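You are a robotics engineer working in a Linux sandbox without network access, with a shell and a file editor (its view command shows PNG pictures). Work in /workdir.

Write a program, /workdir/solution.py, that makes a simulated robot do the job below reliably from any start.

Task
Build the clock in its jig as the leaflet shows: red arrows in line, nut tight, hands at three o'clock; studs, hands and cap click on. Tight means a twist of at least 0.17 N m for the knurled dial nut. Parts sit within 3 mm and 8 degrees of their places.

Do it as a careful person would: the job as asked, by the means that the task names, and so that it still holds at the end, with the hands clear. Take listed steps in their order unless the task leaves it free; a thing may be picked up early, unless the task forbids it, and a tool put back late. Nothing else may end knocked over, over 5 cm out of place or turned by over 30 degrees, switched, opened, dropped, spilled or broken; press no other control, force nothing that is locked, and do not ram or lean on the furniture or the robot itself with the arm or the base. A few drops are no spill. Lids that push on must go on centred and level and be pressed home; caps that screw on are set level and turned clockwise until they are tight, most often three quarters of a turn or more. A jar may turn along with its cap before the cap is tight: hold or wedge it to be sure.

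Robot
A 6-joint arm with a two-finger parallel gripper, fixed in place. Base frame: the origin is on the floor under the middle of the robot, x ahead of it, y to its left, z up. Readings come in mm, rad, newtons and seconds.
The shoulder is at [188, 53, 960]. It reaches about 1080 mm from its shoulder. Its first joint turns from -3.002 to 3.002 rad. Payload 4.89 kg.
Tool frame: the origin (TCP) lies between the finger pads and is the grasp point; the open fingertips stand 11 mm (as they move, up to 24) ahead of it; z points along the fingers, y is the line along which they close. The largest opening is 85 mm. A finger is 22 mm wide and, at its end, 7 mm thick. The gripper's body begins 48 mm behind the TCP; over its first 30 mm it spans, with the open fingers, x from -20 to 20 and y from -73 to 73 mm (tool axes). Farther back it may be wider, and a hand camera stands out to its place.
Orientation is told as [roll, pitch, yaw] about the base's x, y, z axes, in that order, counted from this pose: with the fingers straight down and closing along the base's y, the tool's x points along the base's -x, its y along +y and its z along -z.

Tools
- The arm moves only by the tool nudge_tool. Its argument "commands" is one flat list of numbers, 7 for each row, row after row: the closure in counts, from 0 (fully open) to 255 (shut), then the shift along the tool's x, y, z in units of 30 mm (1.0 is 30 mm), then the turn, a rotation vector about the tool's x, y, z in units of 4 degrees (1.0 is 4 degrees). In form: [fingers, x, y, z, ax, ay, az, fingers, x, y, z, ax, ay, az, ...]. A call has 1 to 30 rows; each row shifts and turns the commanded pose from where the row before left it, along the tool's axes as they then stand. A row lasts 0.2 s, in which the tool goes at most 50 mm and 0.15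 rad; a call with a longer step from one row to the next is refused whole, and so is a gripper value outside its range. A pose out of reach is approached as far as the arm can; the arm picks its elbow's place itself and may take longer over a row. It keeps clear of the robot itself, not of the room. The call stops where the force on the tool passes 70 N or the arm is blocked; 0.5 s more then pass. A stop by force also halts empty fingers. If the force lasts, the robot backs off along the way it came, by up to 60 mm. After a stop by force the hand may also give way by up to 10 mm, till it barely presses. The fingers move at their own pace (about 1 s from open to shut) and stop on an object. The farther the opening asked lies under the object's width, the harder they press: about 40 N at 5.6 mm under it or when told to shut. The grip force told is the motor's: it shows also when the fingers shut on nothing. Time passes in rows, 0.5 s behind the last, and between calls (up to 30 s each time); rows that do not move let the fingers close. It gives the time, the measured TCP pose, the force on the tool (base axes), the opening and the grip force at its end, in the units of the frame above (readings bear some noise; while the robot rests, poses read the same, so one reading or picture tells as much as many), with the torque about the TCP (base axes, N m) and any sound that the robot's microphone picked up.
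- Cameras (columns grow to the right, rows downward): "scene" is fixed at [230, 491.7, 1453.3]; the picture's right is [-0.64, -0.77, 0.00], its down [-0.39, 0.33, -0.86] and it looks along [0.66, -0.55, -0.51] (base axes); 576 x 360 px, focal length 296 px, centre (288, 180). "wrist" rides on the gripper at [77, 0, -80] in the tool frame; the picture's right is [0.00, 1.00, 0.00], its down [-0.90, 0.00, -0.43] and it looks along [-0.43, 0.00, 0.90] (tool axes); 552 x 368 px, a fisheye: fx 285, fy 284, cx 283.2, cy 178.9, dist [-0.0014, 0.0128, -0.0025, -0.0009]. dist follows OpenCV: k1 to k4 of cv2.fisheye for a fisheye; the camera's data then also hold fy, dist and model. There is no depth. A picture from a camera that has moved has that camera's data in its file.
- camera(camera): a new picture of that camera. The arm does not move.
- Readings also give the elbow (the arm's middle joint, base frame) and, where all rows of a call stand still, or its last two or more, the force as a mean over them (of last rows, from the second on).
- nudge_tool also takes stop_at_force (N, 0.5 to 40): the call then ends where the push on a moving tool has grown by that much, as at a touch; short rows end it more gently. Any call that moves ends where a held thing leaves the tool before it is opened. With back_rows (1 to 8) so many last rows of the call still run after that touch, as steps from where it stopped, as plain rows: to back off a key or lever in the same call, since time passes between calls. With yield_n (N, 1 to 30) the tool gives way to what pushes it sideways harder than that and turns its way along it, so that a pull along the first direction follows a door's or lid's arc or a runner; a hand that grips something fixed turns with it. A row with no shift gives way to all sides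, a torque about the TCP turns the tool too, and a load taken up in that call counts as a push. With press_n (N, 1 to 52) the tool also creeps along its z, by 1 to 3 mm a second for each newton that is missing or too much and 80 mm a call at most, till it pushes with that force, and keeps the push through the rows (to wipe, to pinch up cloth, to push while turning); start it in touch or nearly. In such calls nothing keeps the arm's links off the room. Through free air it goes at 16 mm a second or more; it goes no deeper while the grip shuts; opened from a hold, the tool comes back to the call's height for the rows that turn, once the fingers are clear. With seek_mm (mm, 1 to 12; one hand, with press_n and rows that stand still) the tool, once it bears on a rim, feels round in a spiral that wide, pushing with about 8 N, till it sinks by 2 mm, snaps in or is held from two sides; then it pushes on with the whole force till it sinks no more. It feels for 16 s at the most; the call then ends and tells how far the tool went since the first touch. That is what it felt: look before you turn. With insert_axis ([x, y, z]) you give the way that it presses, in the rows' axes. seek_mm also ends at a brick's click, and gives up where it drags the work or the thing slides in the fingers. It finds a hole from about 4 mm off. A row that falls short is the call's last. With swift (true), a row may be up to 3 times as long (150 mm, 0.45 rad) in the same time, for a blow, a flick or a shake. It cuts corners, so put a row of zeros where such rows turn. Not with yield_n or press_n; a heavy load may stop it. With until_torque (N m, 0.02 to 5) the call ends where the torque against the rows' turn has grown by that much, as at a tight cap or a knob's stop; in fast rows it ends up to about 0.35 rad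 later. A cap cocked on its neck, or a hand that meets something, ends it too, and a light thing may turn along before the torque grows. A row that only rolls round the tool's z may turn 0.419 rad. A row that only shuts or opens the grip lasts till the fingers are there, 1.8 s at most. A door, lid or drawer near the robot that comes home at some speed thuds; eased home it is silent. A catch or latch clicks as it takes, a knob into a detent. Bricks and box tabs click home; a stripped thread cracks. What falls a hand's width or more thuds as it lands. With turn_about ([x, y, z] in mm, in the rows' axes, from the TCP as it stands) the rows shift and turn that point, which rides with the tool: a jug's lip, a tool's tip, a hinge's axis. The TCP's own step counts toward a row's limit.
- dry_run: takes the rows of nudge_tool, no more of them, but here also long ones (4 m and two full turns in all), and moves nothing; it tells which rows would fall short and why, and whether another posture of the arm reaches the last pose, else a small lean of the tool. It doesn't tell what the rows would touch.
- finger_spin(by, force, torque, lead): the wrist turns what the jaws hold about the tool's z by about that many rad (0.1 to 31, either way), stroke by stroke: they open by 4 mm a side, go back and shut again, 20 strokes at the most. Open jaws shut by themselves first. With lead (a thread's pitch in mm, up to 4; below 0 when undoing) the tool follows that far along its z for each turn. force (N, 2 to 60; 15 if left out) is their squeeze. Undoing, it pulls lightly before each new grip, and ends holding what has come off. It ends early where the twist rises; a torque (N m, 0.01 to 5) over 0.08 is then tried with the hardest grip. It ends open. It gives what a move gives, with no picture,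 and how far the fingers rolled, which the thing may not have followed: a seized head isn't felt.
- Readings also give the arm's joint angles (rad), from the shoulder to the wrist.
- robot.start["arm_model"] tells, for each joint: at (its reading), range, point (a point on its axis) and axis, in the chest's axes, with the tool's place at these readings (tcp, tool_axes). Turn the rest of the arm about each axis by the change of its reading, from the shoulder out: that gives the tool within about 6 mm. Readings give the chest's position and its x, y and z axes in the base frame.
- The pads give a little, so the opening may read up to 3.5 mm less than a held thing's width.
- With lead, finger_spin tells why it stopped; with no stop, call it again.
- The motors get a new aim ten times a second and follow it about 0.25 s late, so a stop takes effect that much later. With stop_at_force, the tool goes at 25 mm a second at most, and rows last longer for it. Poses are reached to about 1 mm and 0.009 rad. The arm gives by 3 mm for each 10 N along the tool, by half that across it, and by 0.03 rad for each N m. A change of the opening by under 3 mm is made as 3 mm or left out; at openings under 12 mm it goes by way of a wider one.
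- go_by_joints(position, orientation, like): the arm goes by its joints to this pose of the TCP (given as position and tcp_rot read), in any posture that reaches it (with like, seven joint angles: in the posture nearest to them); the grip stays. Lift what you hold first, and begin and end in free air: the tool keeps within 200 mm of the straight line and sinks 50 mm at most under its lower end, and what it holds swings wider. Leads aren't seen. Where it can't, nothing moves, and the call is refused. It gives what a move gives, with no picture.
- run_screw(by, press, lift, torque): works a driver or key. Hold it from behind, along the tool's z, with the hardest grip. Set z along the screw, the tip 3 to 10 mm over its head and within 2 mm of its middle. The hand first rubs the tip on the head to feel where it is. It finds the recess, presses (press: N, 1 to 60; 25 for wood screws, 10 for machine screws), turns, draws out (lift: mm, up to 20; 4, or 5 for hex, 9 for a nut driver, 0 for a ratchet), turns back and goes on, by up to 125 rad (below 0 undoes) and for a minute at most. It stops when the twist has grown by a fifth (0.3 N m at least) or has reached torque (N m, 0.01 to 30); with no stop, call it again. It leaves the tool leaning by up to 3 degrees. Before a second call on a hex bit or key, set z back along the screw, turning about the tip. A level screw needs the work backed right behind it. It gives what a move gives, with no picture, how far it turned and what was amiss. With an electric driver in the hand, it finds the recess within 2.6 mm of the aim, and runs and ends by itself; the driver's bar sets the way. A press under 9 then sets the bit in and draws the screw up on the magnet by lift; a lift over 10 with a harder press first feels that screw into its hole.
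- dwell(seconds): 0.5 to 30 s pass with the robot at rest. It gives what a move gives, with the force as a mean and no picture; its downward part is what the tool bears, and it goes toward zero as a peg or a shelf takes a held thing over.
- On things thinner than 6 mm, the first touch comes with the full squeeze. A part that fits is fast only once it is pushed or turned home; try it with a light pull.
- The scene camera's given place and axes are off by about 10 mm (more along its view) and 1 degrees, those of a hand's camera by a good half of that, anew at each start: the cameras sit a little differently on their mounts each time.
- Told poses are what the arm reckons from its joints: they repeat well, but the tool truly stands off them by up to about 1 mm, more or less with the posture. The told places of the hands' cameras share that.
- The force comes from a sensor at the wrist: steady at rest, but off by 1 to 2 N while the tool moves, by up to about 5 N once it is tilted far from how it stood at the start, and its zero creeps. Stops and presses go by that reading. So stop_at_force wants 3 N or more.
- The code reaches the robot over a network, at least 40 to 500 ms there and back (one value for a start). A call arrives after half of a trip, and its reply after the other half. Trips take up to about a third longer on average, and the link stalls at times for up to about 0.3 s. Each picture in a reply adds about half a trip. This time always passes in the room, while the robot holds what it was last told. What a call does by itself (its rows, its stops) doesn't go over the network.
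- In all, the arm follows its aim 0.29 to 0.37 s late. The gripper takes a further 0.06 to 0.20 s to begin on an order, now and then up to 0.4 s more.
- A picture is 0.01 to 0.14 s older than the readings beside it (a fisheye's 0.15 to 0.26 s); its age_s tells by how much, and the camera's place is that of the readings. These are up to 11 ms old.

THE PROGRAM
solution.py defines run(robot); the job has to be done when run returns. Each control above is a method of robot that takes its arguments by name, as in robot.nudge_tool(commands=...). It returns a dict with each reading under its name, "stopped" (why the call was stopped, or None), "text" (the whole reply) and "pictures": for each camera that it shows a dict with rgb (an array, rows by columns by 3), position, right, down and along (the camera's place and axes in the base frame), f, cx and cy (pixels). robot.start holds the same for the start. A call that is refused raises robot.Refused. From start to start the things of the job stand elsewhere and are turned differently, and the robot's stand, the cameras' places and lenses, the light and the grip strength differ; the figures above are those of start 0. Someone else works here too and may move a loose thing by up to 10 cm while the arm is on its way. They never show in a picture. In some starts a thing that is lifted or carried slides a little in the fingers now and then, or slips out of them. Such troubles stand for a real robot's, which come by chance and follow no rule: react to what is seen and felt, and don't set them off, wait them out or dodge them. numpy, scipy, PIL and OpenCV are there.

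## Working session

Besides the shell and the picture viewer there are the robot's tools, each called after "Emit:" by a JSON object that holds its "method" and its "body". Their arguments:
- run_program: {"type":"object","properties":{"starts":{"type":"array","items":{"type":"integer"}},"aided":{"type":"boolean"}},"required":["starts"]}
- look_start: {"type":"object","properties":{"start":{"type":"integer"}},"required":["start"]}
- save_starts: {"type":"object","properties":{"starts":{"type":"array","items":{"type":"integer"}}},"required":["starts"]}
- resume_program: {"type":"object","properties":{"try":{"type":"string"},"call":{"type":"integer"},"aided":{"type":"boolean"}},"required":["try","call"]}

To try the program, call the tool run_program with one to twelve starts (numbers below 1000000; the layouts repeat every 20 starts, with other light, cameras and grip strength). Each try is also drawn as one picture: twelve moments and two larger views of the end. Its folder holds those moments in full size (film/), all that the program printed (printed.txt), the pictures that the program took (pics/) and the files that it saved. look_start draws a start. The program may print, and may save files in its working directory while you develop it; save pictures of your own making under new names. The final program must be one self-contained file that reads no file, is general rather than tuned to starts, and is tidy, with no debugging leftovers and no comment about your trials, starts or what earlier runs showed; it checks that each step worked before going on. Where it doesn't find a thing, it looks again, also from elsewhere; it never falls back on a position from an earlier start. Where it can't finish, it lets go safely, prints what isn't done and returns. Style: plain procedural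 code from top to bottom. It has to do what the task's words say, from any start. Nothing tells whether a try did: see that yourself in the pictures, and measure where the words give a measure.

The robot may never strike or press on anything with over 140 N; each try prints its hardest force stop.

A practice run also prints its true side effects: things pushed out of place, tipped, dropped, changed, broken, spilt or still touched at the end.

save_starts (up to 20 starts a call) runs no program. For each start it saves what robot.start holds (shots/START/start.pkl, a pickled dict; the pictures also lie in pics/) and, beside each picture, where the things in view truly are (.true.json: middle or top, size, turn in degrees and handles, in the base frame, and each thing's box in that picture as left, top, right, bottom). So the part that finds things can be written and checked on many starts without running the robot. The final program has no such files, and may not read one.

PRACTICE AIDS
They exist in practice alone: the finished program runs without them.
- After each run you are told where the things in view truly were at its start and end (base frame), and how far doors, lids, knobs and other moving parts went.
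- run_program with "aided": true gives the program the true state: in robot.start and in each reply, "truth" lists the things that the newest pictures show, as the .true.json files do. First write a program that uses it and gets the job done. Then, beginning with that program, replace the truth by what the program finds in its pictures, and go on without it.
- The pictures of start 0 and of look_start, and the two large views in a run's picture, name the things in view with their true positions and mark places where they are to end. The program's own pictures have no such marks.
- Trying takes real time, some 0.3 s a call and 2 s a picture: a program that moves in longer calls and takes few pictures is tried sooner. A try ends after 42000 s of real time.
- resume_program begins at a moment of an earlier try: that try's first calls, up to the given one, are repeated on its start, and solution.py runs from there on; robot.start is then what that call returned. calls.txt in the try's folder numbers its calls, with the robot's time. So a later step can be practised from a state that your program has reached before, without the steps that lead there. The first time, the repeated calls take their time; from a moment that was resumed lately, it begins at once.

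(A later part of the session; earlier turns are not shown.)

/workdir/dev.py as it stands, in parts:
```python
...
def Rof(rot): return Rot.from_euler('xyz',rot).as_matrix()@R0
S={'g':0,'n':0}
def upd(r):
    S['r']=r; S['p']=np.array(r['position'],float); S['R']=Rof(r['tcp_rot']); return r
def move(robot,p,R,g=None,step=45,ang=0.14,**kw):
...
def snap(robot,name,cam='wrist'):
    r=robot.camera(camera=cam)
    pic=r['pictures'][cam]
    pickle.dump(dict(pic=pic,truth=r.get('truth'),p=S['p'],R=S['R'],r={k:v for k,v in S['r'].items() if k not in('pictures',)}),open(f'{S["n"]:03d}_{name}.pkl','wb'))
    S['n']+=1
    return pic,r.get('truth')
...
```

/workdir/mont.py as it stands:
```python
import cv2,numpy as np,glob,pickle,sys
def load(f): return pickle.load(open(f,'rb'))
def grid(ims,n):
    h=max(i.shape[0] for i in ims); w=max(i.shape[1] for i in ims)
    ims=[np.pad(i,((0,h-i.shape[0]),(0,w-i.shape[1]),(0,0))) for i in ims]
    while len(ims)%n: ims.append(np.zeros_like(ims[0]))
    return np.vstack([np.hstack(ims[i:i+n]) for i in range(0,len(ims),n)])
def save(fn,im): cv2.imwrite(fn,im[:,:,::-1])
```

Emit:
{"method": "run_program", "body": {"starts": [30,31,32,33,34,35,36,37,38,39], "aided": true}}

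```text
start 30: the program ran to its end; ended at 17 s after 13 calls; force stops 0; side effects: none; picture: runs/005_start30/film.png
truly, at the start (base frame, mm): clock movement middle [474.0, -530.0, 768.0], turned -70.0 degrees; clock hanger middle [639.0, -280.0, 745.0], turned -37.0 degrees; poured dial middle [481.0, 37.0, 771.0], turned -34.0 degrees; knurled dial nut middle [429.0, -182.0, 744.0], turned 78.0 degrees; twelve stud middle [424.0, -325.0, 747.0], turned -114.0 degrees; hour stud middle [648.0, -558.0, 747.0], turned 123.0 degrees; hour stud middle [709.0, -396.0, 747.0], turned -50.0 degrees; hour stud middle [414.0, -379.0, 747.0], turned 147.0 degrees; short hour hand middle [610.0, -418.0, 759.0], turned -87.0 degrees; long minute hand middle [622.0, -494.0, 759.0], turned -87.0 degrees; centre cap middle [506.0, -356.0, 745.0], turned -109.0 degrees; clock parts board middle [600.0, -425.0, 753.0], turned -87.0 degrees
truly, at the end (base frame, mm): clock movement middle [474.0, -530.0, 768.0], turned -70.0 degrees; clock hanger middle [639.0, -280.0, 745.0], turned -37.0 degrees; poured dial middle [481.0, 37.0, 771.0], turned -34.0 degrees; knurled dial nut middle [429.0, -182.0, 744.0], turned 78.0 degrees; twelve stud middle [424.0, -325.0, 747.0], turned -114.0 degrees; hour stud middle [648.0, -558.0, 747.0], turned 123.0 degrees; hour stud middle [709.0, -396.0, 747.0], turned -50.0 degrees; hour stud middle [414.0, -379.0, 747.0], turned 147.0 degrees; short hour hand middle [610.0, -418.0, 759.0], turned -87.0 degrees; long minute hand middle [622.0, -494.0, 759.0], turned -87.0 degrees; centre cap middle [506.0, -356.0, 745.0], turned -109.0 degrees; clock leaflet middle [848.0, -54.0, 873.0], turned -100.0 degrees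; dial rest middle [481.0, 37.0, 754.0], turned -59.0 degrees

start 31: the program ran to its end; ended at 16 s after 13 calls; force stops 0; side effects: none; picture: runs/005_start31/film.png
truly, at the start (base frame, mm): clock movement middle [556.0, -327.0, 768.0], turned 96.0 degrees; clock hanger middle [512.0, -478.0, 745.0], turned 59.0 degrees; poured dial middle [732.0, 32.0, 771.0], turned -102.0 degrees; knurled dial nut middle [620.0, -443.0, 744.0], turned 161.0 degrees; twelve stud middle [667.0, -645.0, 747.0], turned 154.0 degrees; hour stud middle [480.0, -367.0, 747.0], turned -92.0 degrees; hour stud middle [766.0, -181.0, 755.0], turned 45.0 degrees; hour stud middle [822.0, -356.0, 747.0], turned -59.0 degrees; short hour hand middle [740.0, -439.0, 759.0], turned -89.0 degrees; long minute hand middle [751.0, -515.0, 759.0], turned -89.0 degrees; centre cap middle [557.0, -95.0, 746.0], turned -85.0 degrees
truly, at the end (base frame, mm): clock movement middle [556.0, -327.0, 768.0], turned 96.0 degrees; clock hanger middle [512.0, -478.0, 745.0], turned 59.0 degrees; poured dial middle [732.0, 32.0, 771.0], turned -102.0 degrees; knurled dial nut middle [620.0, -443.0, 744.0], turned 161.0 degrees; twelve stud middle [667.0, -645.0, 747.0], turned 154.0 degrees; hour stud middle [480.0, -367.0, 747.0], turned -92.0 degrees; hour stud middle [766.0, -181.0, 755.0], turned 45.0 degrees; hour stud middle [822.0, -356.0, 747.0], turned -59.0 degrees; short hour hand middle [740.0, -439.0, 759.0], turned -89.0 degrees; long minute hand middle [751.0, -515.0, 759.0], turned -89.0 degrees; centre cap middle [557.0, -95.0, 746.0], turned -85.0 degrees

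start 32: the program ran to its end; ended at 20 s after 13 calls; force stops 0; side effects: none; picture: runs/005_start32/film.png
truly, at the start (base frame, mm): clock movement middle [663.0, -535.0, 768.0], turned -92.0 degrees; clock hanger middle [585.0, -325.0, 745.0], turned 115.0 degrees; poured dial middle [654.0, 18.0, 771.0], turned -37.0 degrees; knurled dial nut middle [529.0, -394.0, 744.0], turned -27.0 degrees; twelve stud middle [658.0, -253.0, 755.0], turned 102.0 degrees; hour stud middle [862.0, -231.0, 747.0], turned -121.0 degrees; hour stud middle [849.0, -281.0, 747.0], turned 170.0 degrees; short hour hand middle [839.0, -410.0, 759.0], turned -83.0 degrees; long minute hand middle [857.0, -484.0, 759.0], turned -83.0 degrees; centre cap middle [726.0, -381.0, 745.0], turned 147.0 degrees
truly, at the end (base frame, mm): clock movement middle [663.0, -535.0, 768.0], turned -92.0 degrees; clock hanger middle [585.0, -325.0, 745.0], turned 115.0 degrees; poured dial middle [654.0, 18.0, 771.0], turned -37.0 degrees; knurled dial nut middle [529.0, -394.0, 744.0], turned -27.0 degrees; twelve stud middle [658.0, -253.0, 755.0], turned 102.0 degrees; hour stud middle [862.0, -231.0, 747.0], turned -121.0 degrees; hour stud middle [608.0, -453.0, 747.0], turned 131.0 degrees; hour stud middle [849.0, -281.0, 747.0], turned 170.0 degrees; short hour hand middle [839.0, -410.0, 759.0], turned -83.0 degrees; long minute hand middle [857.0, -484.0, 759.0], turned -83.0 degrees; centre cap middle [726.0, -381.0, 745.0], turned 147.0 degrees; dial rest middle [654.0, 18.0, 754.0], turned -62.0 degrees; clock leaflet middle [1029.0, -176.0, 873.0], turned -93.0 degrees

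start 33: the program ran to its end; ended at 22 s after 13 calls; force stops 0; side effects: none; picture: runs/005_start33/film.png
truly, at the start (base frame, mm): clock movement middle [640.0, -326.0, 768.0], turned 26.0 degrees; clock hanger middle [936.0, -610.0, 745.0], turned 84.0 degrees; poured dial middle [776.0, 47.0, 771.0], turned -89.0 degrees; knurled dial nut middle [562.0, -454.0, 744.0], turned -12.0 degrees; twelve stud middle [792.0, -428.0, 747.0], turned -5.0 degrees; hour stud middle [764.0, -153.0, 755.0], turned -142.0 degrees; hour stud middle [601.0, -206.0, 747.0], turned 15.0 degrees; hour stud middle [706.0, -637.0, 747.0], turned -168.0 degrees; short hour hand middle [731.0, -491.0, 759.0], turned -76.0 degrees; centre cap middle [548.0, -562.0, 746.0], turned -67.0 degrees; clock parts board middle [723.0, -499.0, 753.0], turned -76.0 degrees
truly, at the end (base frame, mm): clock movement middle [640.0, -326.0, 768.0], turned 26.0 degrees; clock hanger middle [936.0, -610.0, 745.0], turned 84.0 degrees; poured dial middle [776.0, 47.0, 771.0], turned -89.0 degrees; knurled dial nut middle [562.0, -454.0, 744.0], turned -12.0 degrees; twelve stud middle [792.0, -428.0, 747.0], turned -5.0 degrees; hour stud middle [764.0, -153.0, 755.0], turned -142.0 degrees; hour stud middle [601.0, -206.0, 747.0], turned 15.0 degrees; hour stud middle [706.0, -637.0, 747.0], turned -168.0 degrees; short hour hand middle [731.0, -491.0, 759.0], turned -76.0 degrees; long minute hand middle [758.0, -563.0, 759.0], turned -76.0 degrees; centre cap middle [548.0, -562.0, 746.0], turned -67.0 degrees

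start 34: the program ran to its end; ended at 18 s after 13 calls; force stops 0; side effects: none; picture: runs/005_start34/film.png
truly, at the start (base frame, mm): clock movement middle [453.0, -355.0, 768.0], turned 49.0 degrees; clock hanger middle [730.0, -90.0, 753.0], turned -20.0 degrees; poured dial middle [499.0, 113.0, 771.0], turned -97.0 degrees; knurled dial nut middle [526.0, -209.0, 744.0], turned 63.0 degrees; twelve stud middle [603.0, -50.0, 755.0], turned 118.0 degrees; hour stud middle [667.0, -152.0, 755.0], turned 172.0 degrees; hour stud middle [658.0, -528.0, 747.0], turned -32.0 degrees; hour stud middle [439.0, -488.0, 747.0], turned -32.0 degrees; short hour hand middle [609.0, -363.0, 759.0], turned -90.0 degrees; long minute hand middle [618.0, -439.0, 759.0], turned -90.0 degrees; clock parts board middle [599.0, -369.0, 753.0], turned -90.0 degrees
truly, at the end (base frame, mm): clock movement middle [453.0, -355.0, 768.0], turned 49.0 degrees; clock hanger middle [730.0, -90.0, 753.0], turned -20.0 degrees; poured dial middle [499.0, 113.0, 771.0], turned -97.0 degrees; knurled dial nut middle [526.0, -209.0, 744.0], turned 63.0 degrees; twelve stud middle [603.0, -50.0, 755.0], turned 118.0 degrees; hour stud middle [667.0, -152.0, 755.0], turned 172.0 degrees; hour stud middle [658.0, -528.0, 747.0], turned -32.0 degrees; hour stud middle [439.0, -488.0, 747.0], turned -32.0 degrees; short hour hand middle [609.0, -363.0, 759.0], turned -90.0 degrees; long minute hand middle [618.0, -439.0, 759.0], turned -90.0 degrees; centre cap middle [716.0, -290.0, 745.0], turned 76.0 degrees; clock leaflet middle [896.0, -164.0, 873.0], turned -97.0 degrees; dial rest middle [499.0, 113.0, 754.0], turned -122.0 degrees

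start 35: the program ran to its end; ended at 20 s after 13 calls; force stops 0; side effects: none; picture: runs/005_start35/film.png
truly, at the start (base frame, mm): clock movement middle [554.0, -307.0, 768.0], turned 83.0 degrees; clock hanger middle [575.0, -510.0, 745.0], turned -123.0 degrees; poured dial middle [661.0, -22.0, 771.0], turned -38.0 degrees; knurled dial nut middle [554.0, -437.0, 744.0], turned 84.0 degrees; twelve stud middle [604.0, -584.0, 747.0], turned 147.0 degrees; hour stud middle [581.0, -650.0, 747.0], turned -102.0 degrees; short hour hand middle [792.0, -479.0, 759.0], turned -72.0 degrees; long minute hand middle [823.0, -549.0, 759.0], turned -72.0 degrees
truly, at the end (base frame, mm): clock movement middle [554.0, -307.0, 768.0], turned 83.0 degrees; clock hanger middle [575.0, -510.0, 745.0], turned -123.0 degrees; poured dial middle [661.0, -22.0, 771.0], turned -38.0 degrees; knurled dial nut middle [554.0, -437.0, 744.0], turned 84.0 degrees; twelve stud middle [604.0, -584.0, 747.0], turned 147.0 degrees; hour stud middle [841.0, -143.0, 747.0], turned 138.0 degrees; hour stud middle [848.0, -632.0, 747.0], turned 151.0 degrees; hour stud middle [581.0, -650.0, 747.0], turned -102.0 degrees; short hour hand middle [792.0, -479.0, 759.0], turned -72.0 degrees; long minute hand middle [823.0, -549.0, 759.0], turned -72.0 degrees; centre cap middle [595.0, -381.0, 746.0], turned -74.0 degrees; dial rest middle [661.0, -22.0, 754.0], turned -63.0 degrees

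start 36: the program ran to its end; ended at 15 s after 13 calls; force stops 0; side effects: none; picture: runs/005_start36/film.png
truly, at the start (base frame, mm): clock movement middle [567.0, -262.0, 768.0], turned 147.0 degrees; clock hanger middle [527.0, -86.0, 751.0], turned -98.0 degrees; poured dial middle [704.0, 139.0, 771.0], turned -50.0 degrees; knurled dial nut middle [600.0, -377.0, 744.0], turned -159.0 degrees; twelve stud middle [469.0, -408.0, 747.0], turned 49.0 degrees; hour stud middle [656.0, -16.0, 755.0], turned -52.0 degrees; hour stud middle [664.0, -509.0, 747.0], turned 95.0 degrees; hour stud middle [614.0, -42.0, 755.0], turned 23.0 degrees; short hour hand middle [758.0, -344.0, 759.0], turned -98.0 degrees; centre cap middle [471.0, -331.0, 746.0], turned 162.0 degrees
truly, at the end (base frame, mm): clock movement middle [567.0, -262.0, 768.0], turned 147.0 degrees; clock hanger middle [527.0, -86.0, 751.0], turned -98.0 degrees; poured dial middle [704.0, 139.0, 771.0], turned -50.0 degrees; knurled dial nut middle [600.0, -377.0, 744.0], turned -159.0 degrees; twelve stud middle [469.0, -408.0, 747.0], turned 49.0 degrees; hour stud middle [656.0, -16.0, 755.0], turned -52.0 degrees; hour stud middle [664.0, -509.0, 747.0], turned 95.0 degrees; hour stud middle [614.0, -42.0, 755.0], turned 23.0 degrees; short hour hand middle [758.0, -344.0, 759.0], turned -98.0 degrees; long minute hand middle [756.0, -421.0, 759.0], turned -98.0 degrees; centre cap middle [471.0, -331.0, 746.0], turned 162.0 degrees; clock leaflet middle [948.0, 72.0, 873.0], turned -90.0 degrees

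start 37: the program ran to its end; ended at 13 s after 13 calls; force stops 0; side effects: none; picture: runs/005_start37/film.png
truly, at the start (base frame, mm): clock movement middle [619.0, -327.0, 768.0], turned -111.0 degrees; clock hanger middle [599.0, -490.0, 745.0], turned 57.0 degrees; poured dial middle [631.0, 0.0, 771.0], turned -31.0 degrees; knurled dial nut middle [478.0, -455.0, 744.0], turned -115.0 degrees; twelve stud middle [587.0, -565.0, 747.0], turned -57.0 degrees; hour stud middle [707.0, -629.0, 747.0], turned 36.0 degrees; hour stud middle [725.0, -221.0, 755.0], turned -175.0 degrees; hour stud middle [494.0, -255.0, 747.0], turned 51.0 degrees; short hour hand middle [749.0, -478.0, 759.0], turned -92.0 degrees; long minute hand middle [755.0, -554.0, 759.0], turned -92.0 degrees; centre cap middle [466.0, -597.0, 746.0], turned 173.0 degrees
truly, at the end (base frame, mm): clock movement middle [619.0, -327.0, 768.0], turned -111.0 degrees; clock hanger middle [599.0, -490.0, 745.0], turned 57.0 degrees; poured dial middle [631.0, 0.0, 771.0], turned -31.0 degrees; knurled dial nut middle [478.0, -455.0, 744.0], turned -115.0 degrees; twelve stud middle [587.0, -565.0, 747.0], turned -57.0 degrees; hour stud middle [707.0, -629.0, 747.0], turned 36.0 degrees; hour stud middle [725.0, -221.0, 755.0], turned -175.0 degrees; hour stud middle [494.0, -255.0, 747.0], turned 51.0 degrees; short hour hand middle [749.0, -478.0, 759.0], turned -92.0 degrees; long minute hand middle [755.0, -554.0, 759.0], turned -92.0 degrees; centre cap middle [466.0, -597.0, 746.0], turned 173.0 degrees; dial rest middle [631.0, 0.0, 754.0], turned -56.0 degrees; clock leaflet middle [948.0, -231.0, 873.0], turned -84.0 degrees

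start 38: the program ran to its end; ended at 18 s after 13 calls; force stops 0; side effects: none; picture: runs/005_start38/film.png
truly, at the start (base frame, mm): clock movement middle [613.0, -585.0, 768.0], turned -81.0 degrees; clock hanger middle [862.0, -312.0, 745.0], turned -9.0 degrees; poured dial middle [683.0, 120.0, 771.0], turned -32.0 degrees; twelve stud middle [600.0, -434.0, 747.0], turned -63.0 degrees; hour stud middle [553.0, -427.0, 747.0], turned -118.0 degrees; hour stud middle [724.0, -600.0, 747.0], turned -115.0 degrees; short hour hand middle [758.0, -418.0, 759.0], turned -104.0 degrees; long minute hand middle [748.0, -494.0, 759.0], turned -104.0 degrees
truly, at the end (base frame, mm): clock movement middle [613.0, -585.0, 768.0], turned -81.0 degrees; clock hanger middle [862.0, -312.0, 745.0], turned -9.0 degrees; poured dial middle [683.0, 120.0, 771.0], turned -32.0 degrees; knurled dial nut middle [668.0, -267.0, 744.0], turned 160.0 degrees; twelve stud middle [600.0, -434.0, 747.0], turned -63.0 degrees; hour stud middle [553.0, -427.0, 747.0], turned -118.0 degrees; hour stud middle [724.0, -600.0, 747.0], turned -115.0 degrees; hour stud middle [715.0, -164.0, 755.0], turned -117.0 degrees; short hour hand middle [758.0, -418.0, 759.0], turned -104.0 degrees; long minute hand middle [748.0, -494.0, 759.0], turned -104.0 degrees; centre cap middle [796.0, -271.0, 746.0], turned -131.0 degrees; clock leaflet middle [1024.0, -170.0, 873.0], turned -94.0 degrees

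start 39: the program ran to its end; ended at 15 s after 13 calls; force stops 0; side effects: none; picture: runs/005_start39/film.png
truly, at the start (base frame, mm): clock movement middle [472.0, -210.0, 768.0], turned 174.0 degrees; clock hanger middle [468.0, -560.0, 745.0], turned 109.0 degrees; poured dial middle [561.0, 2.0, 771.0], turned -36.0 degrees; knurled dial nut middle [514.0, -416.0, 744.0], turned -160.0 degrees; hour stud middle [800.0, -151.0, 747.0], turned -31.0 degrees; hour stud middle [568.0, -350.0, 747.0], turned -176.0 degrees; short hour hand middle [667.0, -494.0, 759.0], turned -100.0 degrees; long minute hand middle [662.0, -571.0, 759.0], turned -100.0 degrees; centre cap middle [511.0, -328.0, 746.0], turned 31.0 degrees; clock parts board middle [656.0, -499.0, 753.0], turned -100.0 degrees
truly, at the end (base frame, mm): clock movement middle [472.0, -210.0, 768.0], turned 174.0 degrees; clock hanger middle [468.0, -560.0, 745.0], turned 109.0 degrees; poured dial middle [561.0, 2.0, 771.0], turned -36.0 degrees; knurled dial nut middle [514.0, -416.0, 744.0], turned -160.0 degrees; twelve stud middle [759.0, -343.0, 747.0], turned -86.0 degrees; hour stud middle [800.0, -151.0, 747.0], turned -31.0 degrees; hour stud middle [568.0, -350.0, 747.0], turned -176.0 degrees; hour stud middle [704.0, -355.0, 747.0], turned -31.0 degrees; short hour hand middle [667.0, -494.0, 759.0], turned -100.0 degrees; long minute hand middle [662.0, -571.0, 759.0], turned -100.0 degrees; centre cap middle [511.0, -328.0, 746.0], turned 31.0 degrees; dial rest middle [561.0, 2.0, 754.0], turned -61.0 degrees; clock leaflet middle [925.0, -302.0, 873.0], turned -93.0 degrees
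```

```bash
cd /workdir; cat > geo.py <<'EOF'
import numpy as np, cv2
from scipy.spatial.transform import Rotation as Rot
def camof(pic,cal=None):
    A=np.array([pic['right'],pic['down'],pic['along']],float)
    u,_,vt=np.linalg.svd(A); A=u@vt
    c=dict(A=A,p=np.array(pic['position'],float),f=pic['f'],fy=pic.get('fy',pic['f']),cx=pic['cx'],cy=pic['cy'],k=pic.get('dist'),rgb=pic['rgb'])
    if cal is not None:
        c['p']=c['p']+A.T@cal[:3]; c['A']=Rot.from_rotvec(cal[3:6]).as_matrix()@A
        if len(cal)>6: c['f']*=1+cal[6]; c['fy']*=1+cal[6]
        if len(cal)>7: c['cx']+=cal[7]; c['cy']+=cal[8]
    return c
def project(c,P):
    q=(np.asarray(P,float)-c['p'])@c['A'].T
    r=np.hypot(q[...,0],q[...,1])+1e-9
    t=np.arctan2(r,q[...,2]); k=c['k']; t2=t*t
    s=t*(1+t2*(k[0]+t2*(k[1]+t2*(k[2]+t2*k[3]))))/r
    return np.stack([c['f']*s*q[...,0]+c['cx'],c['fy']*s*q[...,1]+c['cy']],-1)
def ray(c,uv):
    uv=np.asarray(uv,float); x=(uv[...,0]-c['cx'])/c['f']; y=(uv[...,1]-c['cy'])/c['fy']
    d=np.hypot(x,y)+1e-12; t=d.copy(); k=c['k']
    for _ in range(8):
        t2=t*t; t=d/(1+t2*(k[0]+t2*(k[1]+t2*(k[2]+t2*k[3]))))
    return np.stack([np.sin(t)*x/d,np.sin(t)*y/d,np.cos(t)],-1)@c['A']
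def onplane(c,uv,z):
    d=ray(c,uv); return c['p']+d*((z-c['p'][2])/d[...,2])[...,None]
def ortho(c,ctr,z,hx,hy,res,yaw=0):
    # rows: +x up ; cols: +y left
    a=-np.arange(-hx,hx,res)-res/2; b=-np.arange(-hy,hy,res)-res/2
    X,Y=np.meshgrid(a,b,indexing='ij')
    P=np.stack([ctr[0]+X*np.cos(yaw)-Y*np.sin(yaw),ctr[1]+X*np.sin(yaw)+Y*np.cos(yaw),0*X+z],-1)
    uv=project(c,P).astype(np.float32)
    return cv2.remap(c['rgb'],uv[...,0],uv[...,1],cv2.INTER_CUBIC),uv,P
EOF
python -c "
from mont import *
from geo import *
out=[]
for s in range(20,40):
    d=glob.glob(f'runs/*_start{s}')[0]
    best=None
    for f in sorted(glob.glob(d+'/*.pkl')):
        c=camof(load(f)['pic'])
        im,uv,P=ortho(c,(680,-180),745,330,520,1.25)
        u,v=uv[...,0],uv[...,1]
        ok=(u>30)&(u<550)&(v>0)&(v<366)&((v<228)|((u>175)&(u<360)&(v<345)))
        w=ok/np.linalg.norm(P-c['p'],axis=-1)
        if best is None: best=w*0; M=im*0
        m=w>best; M[m]=im[m]; best[m]=w[m]
    cv2.putText(M,str(s),(5,30),0,1,(255,0,0),2); out.append(M)
for k in range(4): save(f'v/m{k}.png',grid(out[k*6:k*6+6],2))
"

```

```text
(no output)
```

View /workdir/v/m0.png

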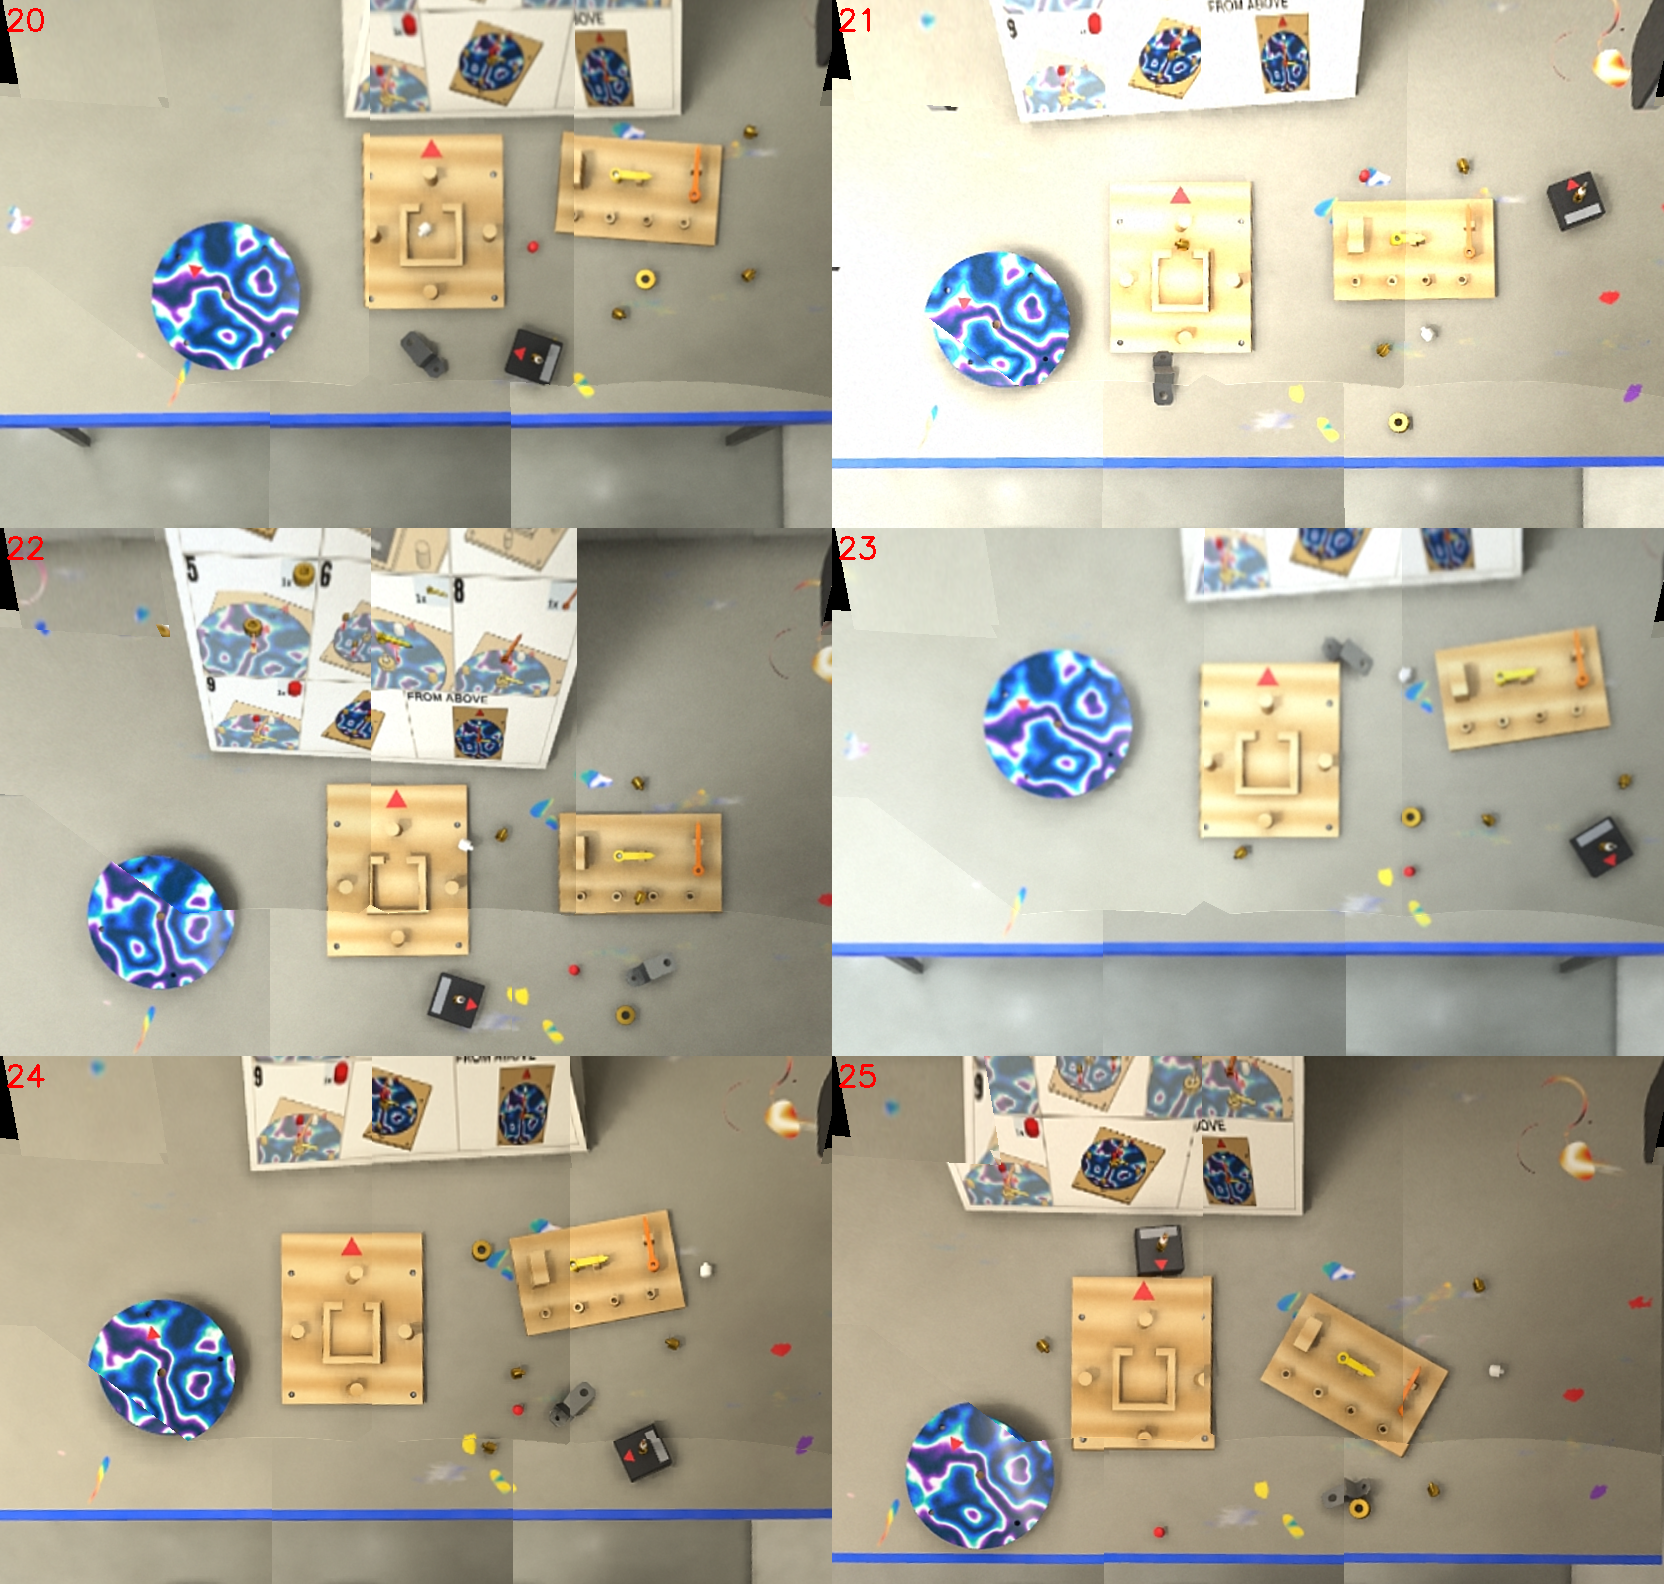

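View /workdir/v/m1.png

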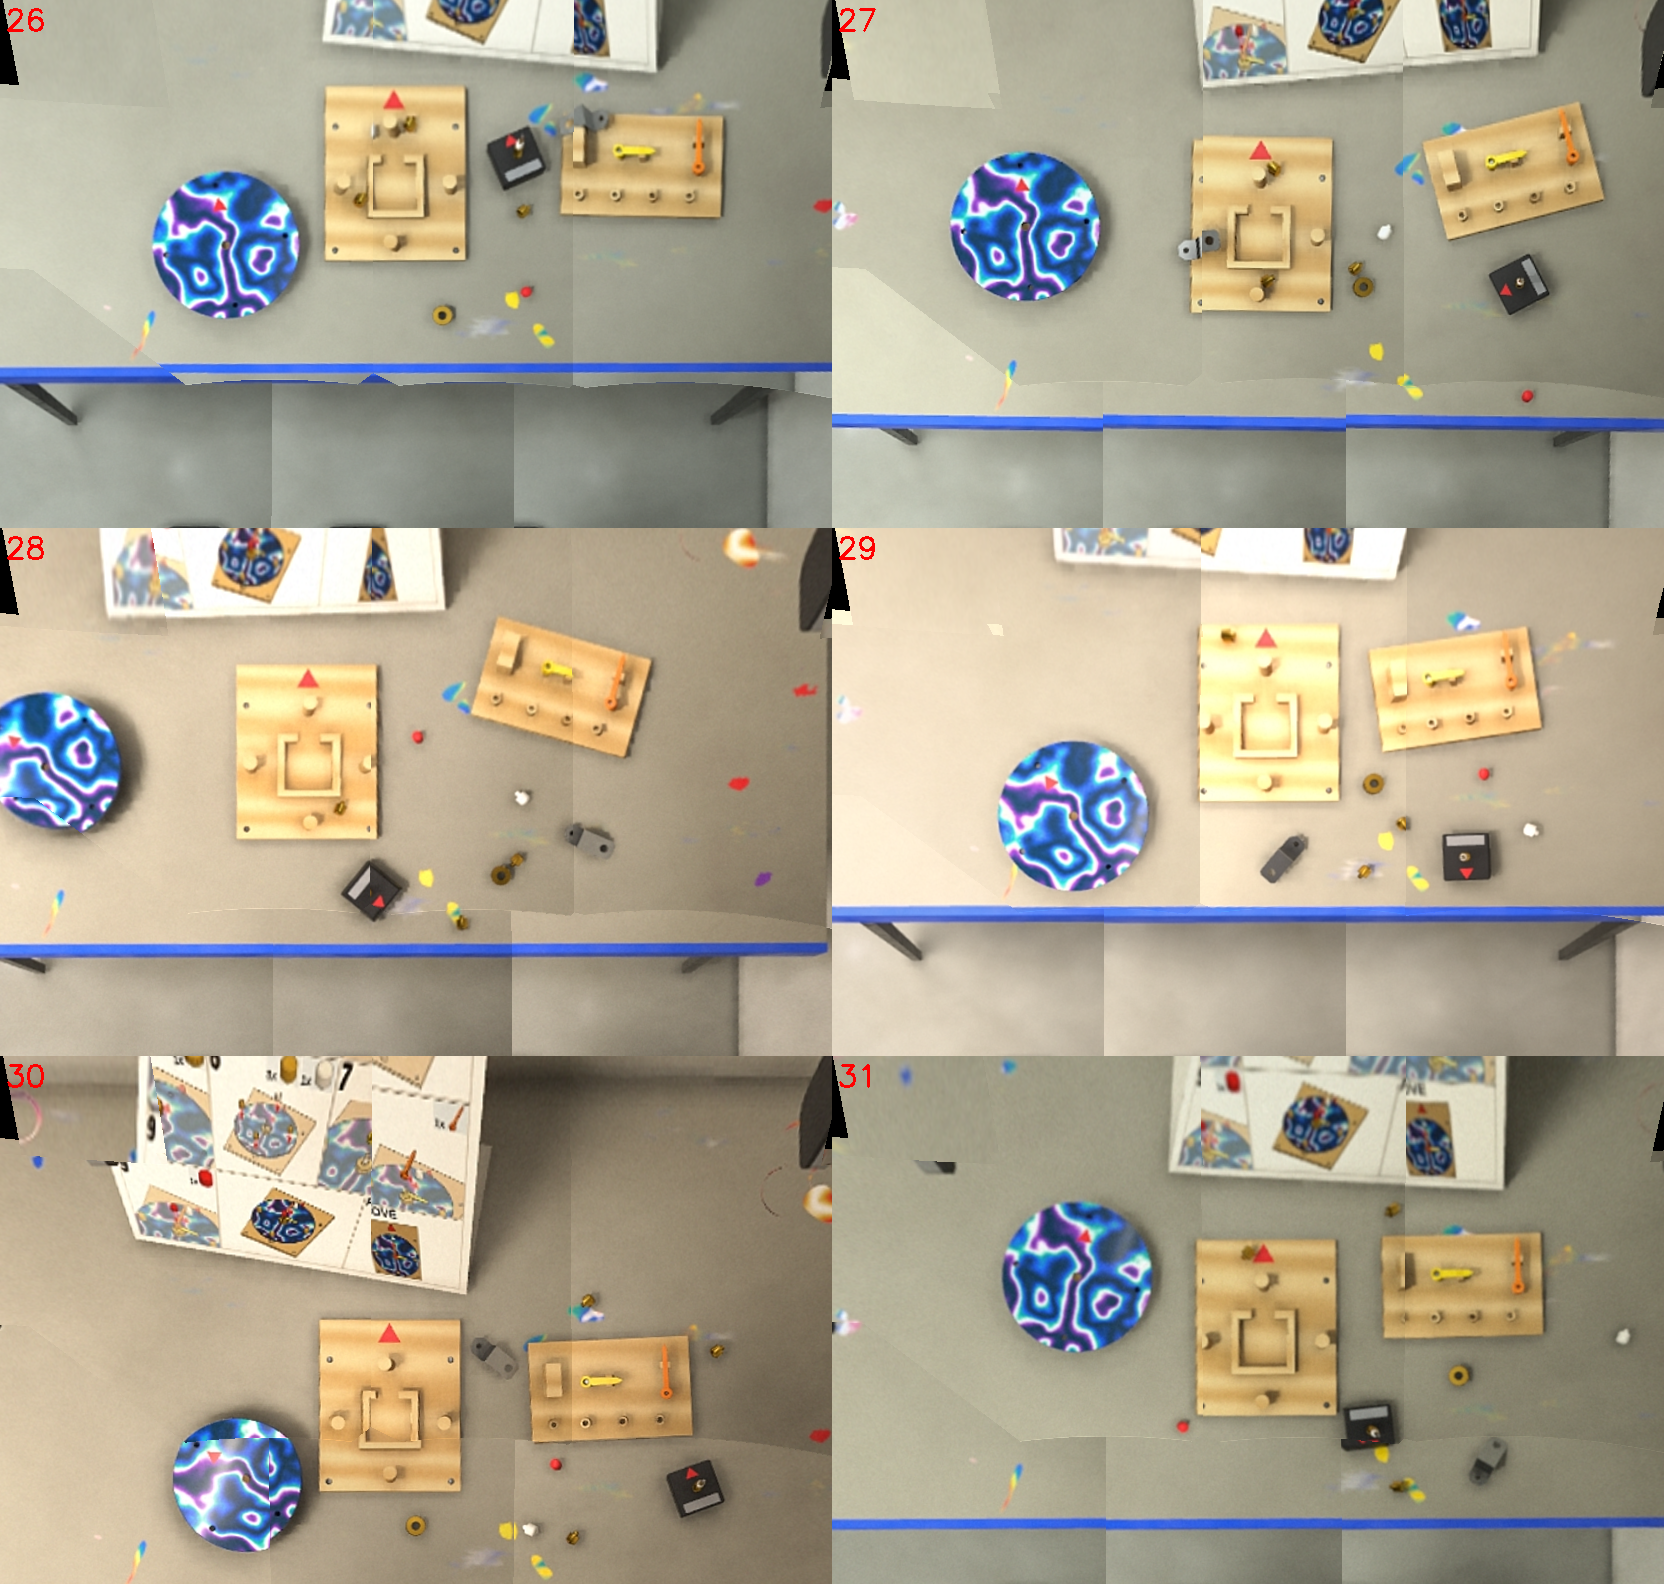

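View /workdir/v/m2.png

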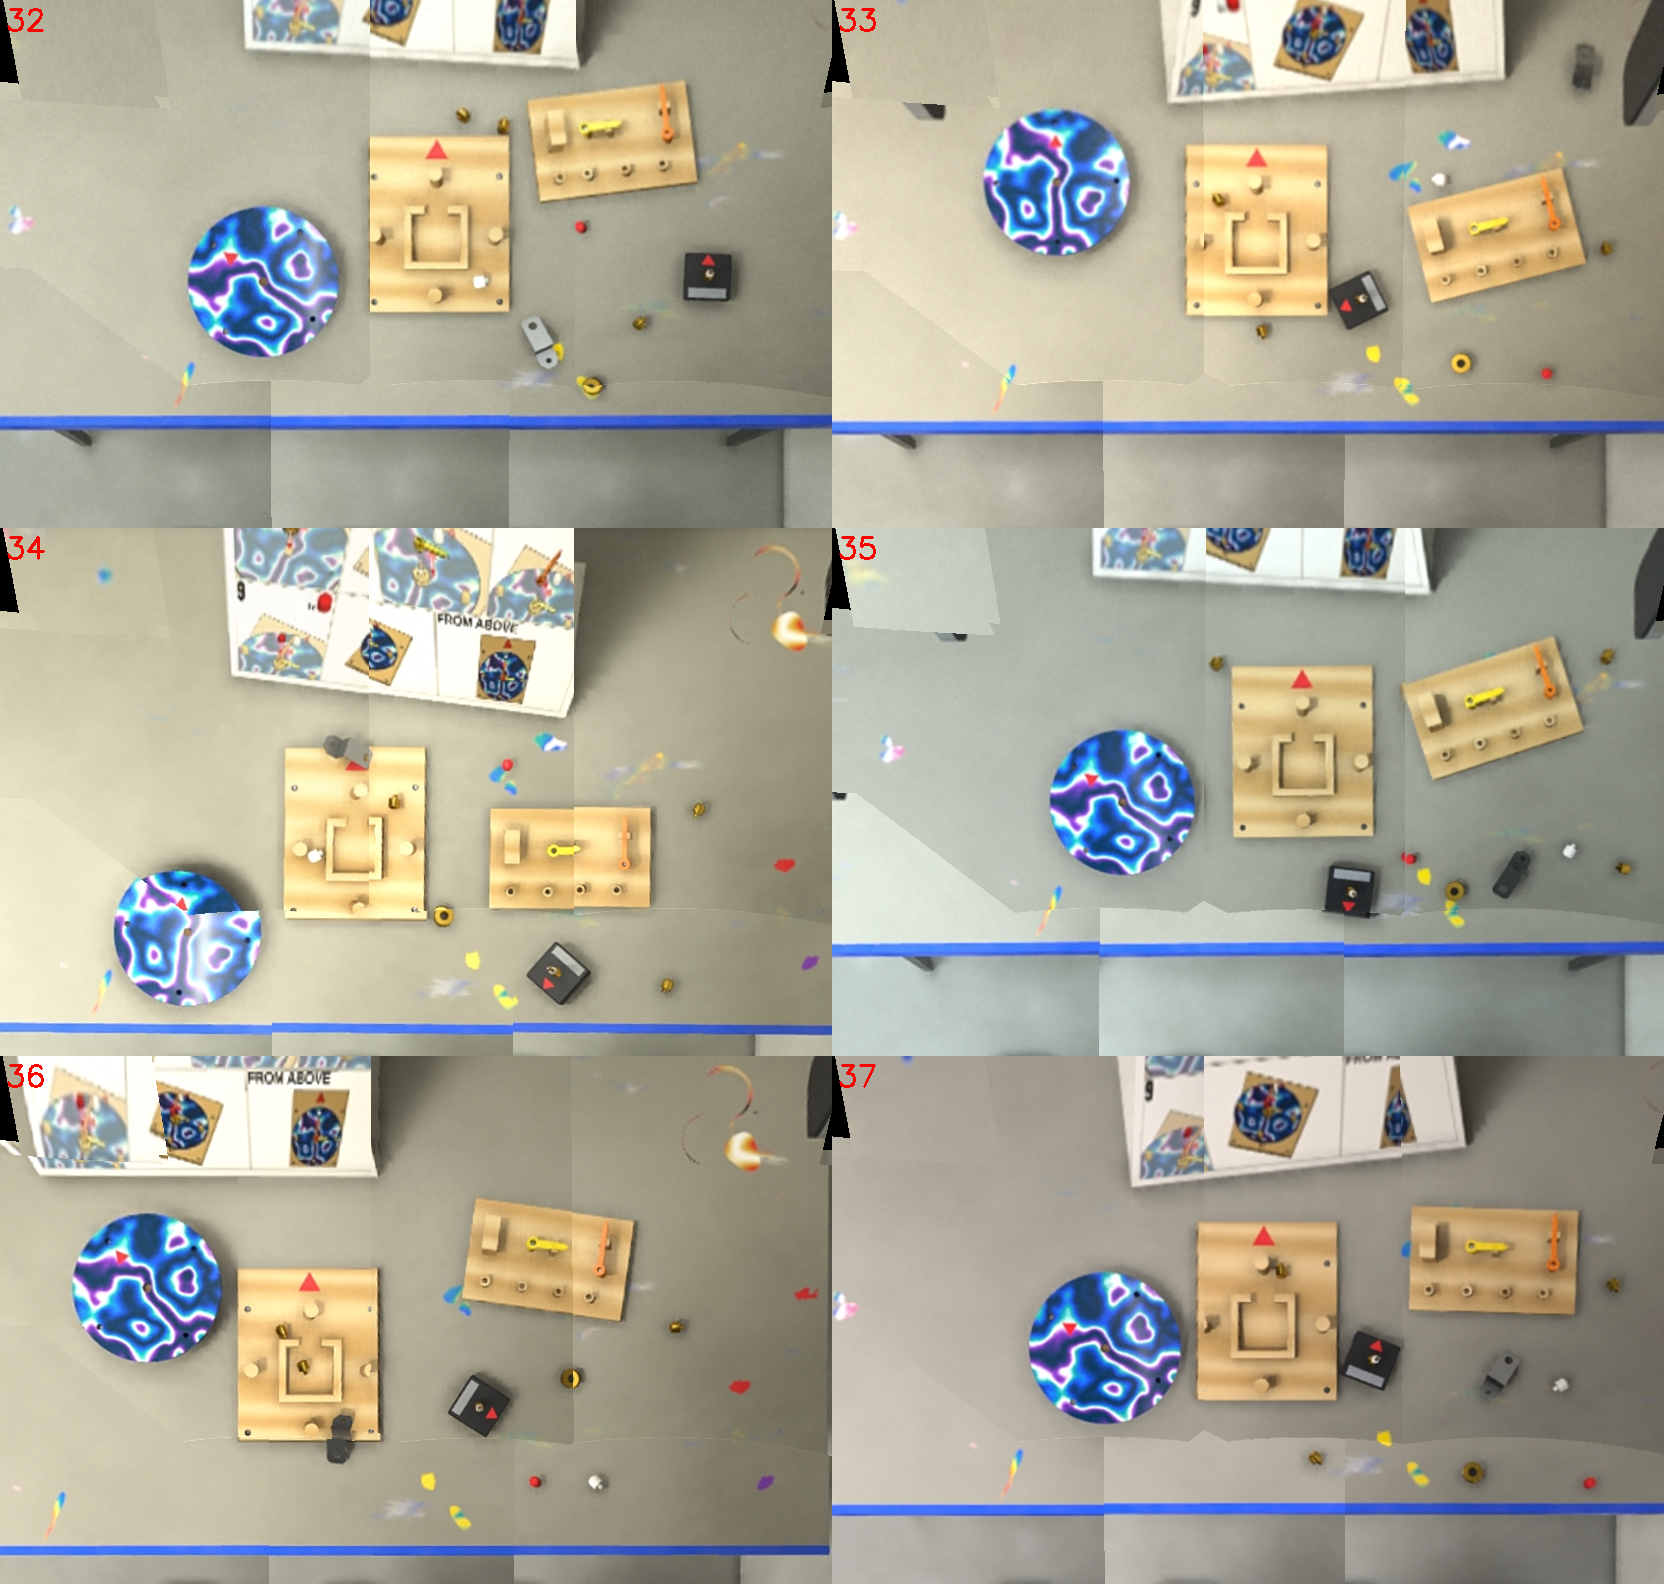

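```bash
cd /workdir
python -c "
from mont import *
from geo import *
fs=sorted(glob.glob('runs/003_start10/*.pkl'))
D=[load(f) for f in fs]
for d in D[:40:6]:
    c=camof(d['pic']); print(np.round(d['R'].T@(c['p']-d['p']),2), np.round(c['A']@d['R'],4).ravel())
out=[]
for k,z in [(3,748),(4,748),(3,765)]:
    im,uv,P=ortho(camof(D[k]['pic']),(580,-150),z,130,100,0.33); out.append(im)
    print(P[0,0])
save('v/a.png',grid(out,3))
"

```

```text
[ 76.82   0.31 -80.58] [-1.000e-04  1.000e+00  3.300e-03 -9.025e-01  1.300e-03 -4.306e-01
 -4.306e-01 -3.000e-03  9.025e-01]
[ 77.08   0.19 -80.73] [-4.000e-04  1.000e+00  5.000e-04 -9.023e-01 -1.000e-04 -4.310e-01
 -4.310e-01 -6.000e-04  9.023e-01]
[ 7.660e+01 -4.000e-02 -8.035e+01] [-4.000e-04  1.000e+00  6.000e-04 -9.025e-01 -1.000e-04 -4.306e-01
 -4.306e-01 -7.000e-04  9.025e-01]
[ 76.8    0.33 -80.92] [-1.100e-03  1.000e+00  3.000e-04 -9.035e-01 -9.000e-04 -4.287e-01
 -4.287e-01 -7.000e-04  9.035e-01]
[ 76.52  -0.52 -80.33] [-2.000e-03  1.000e+00 -3.000e-04 -9.026e-01 -2.000e-03 -4.306e-01
 -4.306e-01 -6.000e-04  9.026e-01]
[ 7.706e+01 -8.000e-02 -8.036e+01] [ 1.000e-04  1.000e+00  6.000e-04 -9.025e-01  3.000e-04 -4.307e-01
 -4.307e-01 -5.000e-04  9.025e-01]
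[ 76.41  -0.48 -79.72] [ 3.000e-04  1.000e+00  3.000e-04 -9.027e-01  4.000e-04 -4.302e-01
 -4.302e-01 -1.000e-04  9.027e-01]
[709.835 -50.165 748.   ]
[709.835 -50.165 748.   ]
[709.835 -50.165 765.   ]
```

View /workdir/v/a.png

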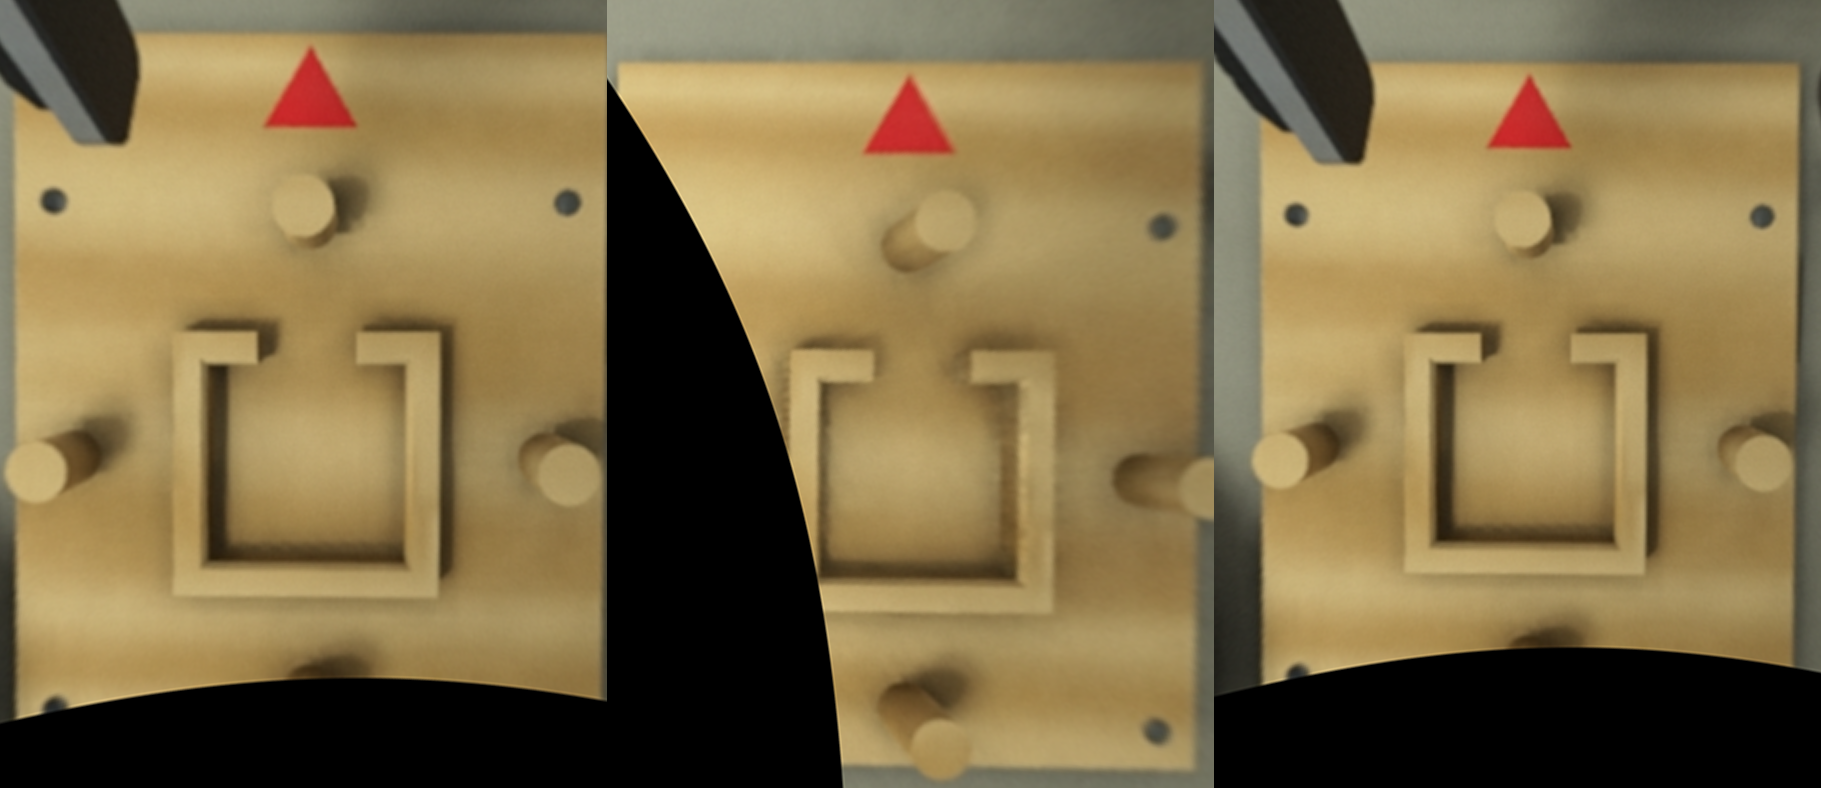

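```bash
cd /workdir; cat > solution.py <<'EOF'
import sys; sys.path.insert(0,'/workdir')
from dev import *
def err(p,R): return np.round(S['p']-p,2), np.round(Rot.from_matrix(S['R']@R.T).as_rotvec(),4)
def run(robot):
    upd(robot.start)
    J=np.array([555,-152,748.])
    first=True
    for yaw,pitch,roll,dist in [(0,20,0,220),(0,-10,0,220),(60,10,0,220),(120,15,0,220),(-60,10,0,220),(-120,15,0,220),(0,20,25,220),(0,20,-25,220),(0,40,0,220),(90,20,0,150),(-90,20,0,150),(0,10,0,320),(0,0,0,150)]:
        R=Rof(np.radians([roll,pitch,yaw]))
        al=R@np.array([-0.43,0,0.9]); dn=R@np.array([-0.9,0,-0.43])
        d=al-0.15*dn; d/=np.linalg.norm(d)
        p=J+[15,0,0]-d*dist-R@np.array([77,0,-80])
        r=move(robot,p,R); print('move',*err(p,R))
        r=upd(robot.dwell(seconds=0.5)); print(' dwell',*err(p,R))
        if yaw==0 and roll==0:
            r=upd(robot.dwell(seconds=1)); print(' dwell',*err(p,R))
            for k in range(3):
                r=move(robot,p,R); print('  corr',*err(p,R))
        snap(robot,'jig')
    R=Rof([0,0,0]); p=np.array([500,-150,850.])
    for g in (0,50,100,150,180,200,210,220,230,255,0):
        r=move(robot,p,R,g=g); a=r['grip_width']; r=move(robot,p,R,g=g); print(g,a,r['grip_width'],r['finger_force'],r['time'],*err(p,R)); snap(robot,f'g{g}')
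    for d in (0.1,0.2,0.3,0.5,1,-0.2,-0.2,-0.2,0,0,0):
        a=S['p'].copy(); upd(robot.nudge_tool(commands=[0,0,d/30,0,0,0,0])); print(d,np.round(S['p']-a,2),S['r']['tcp_rot'])
    print(S['r']['text'], S['r'].keys())
EOF
```

```text
(no output)
```

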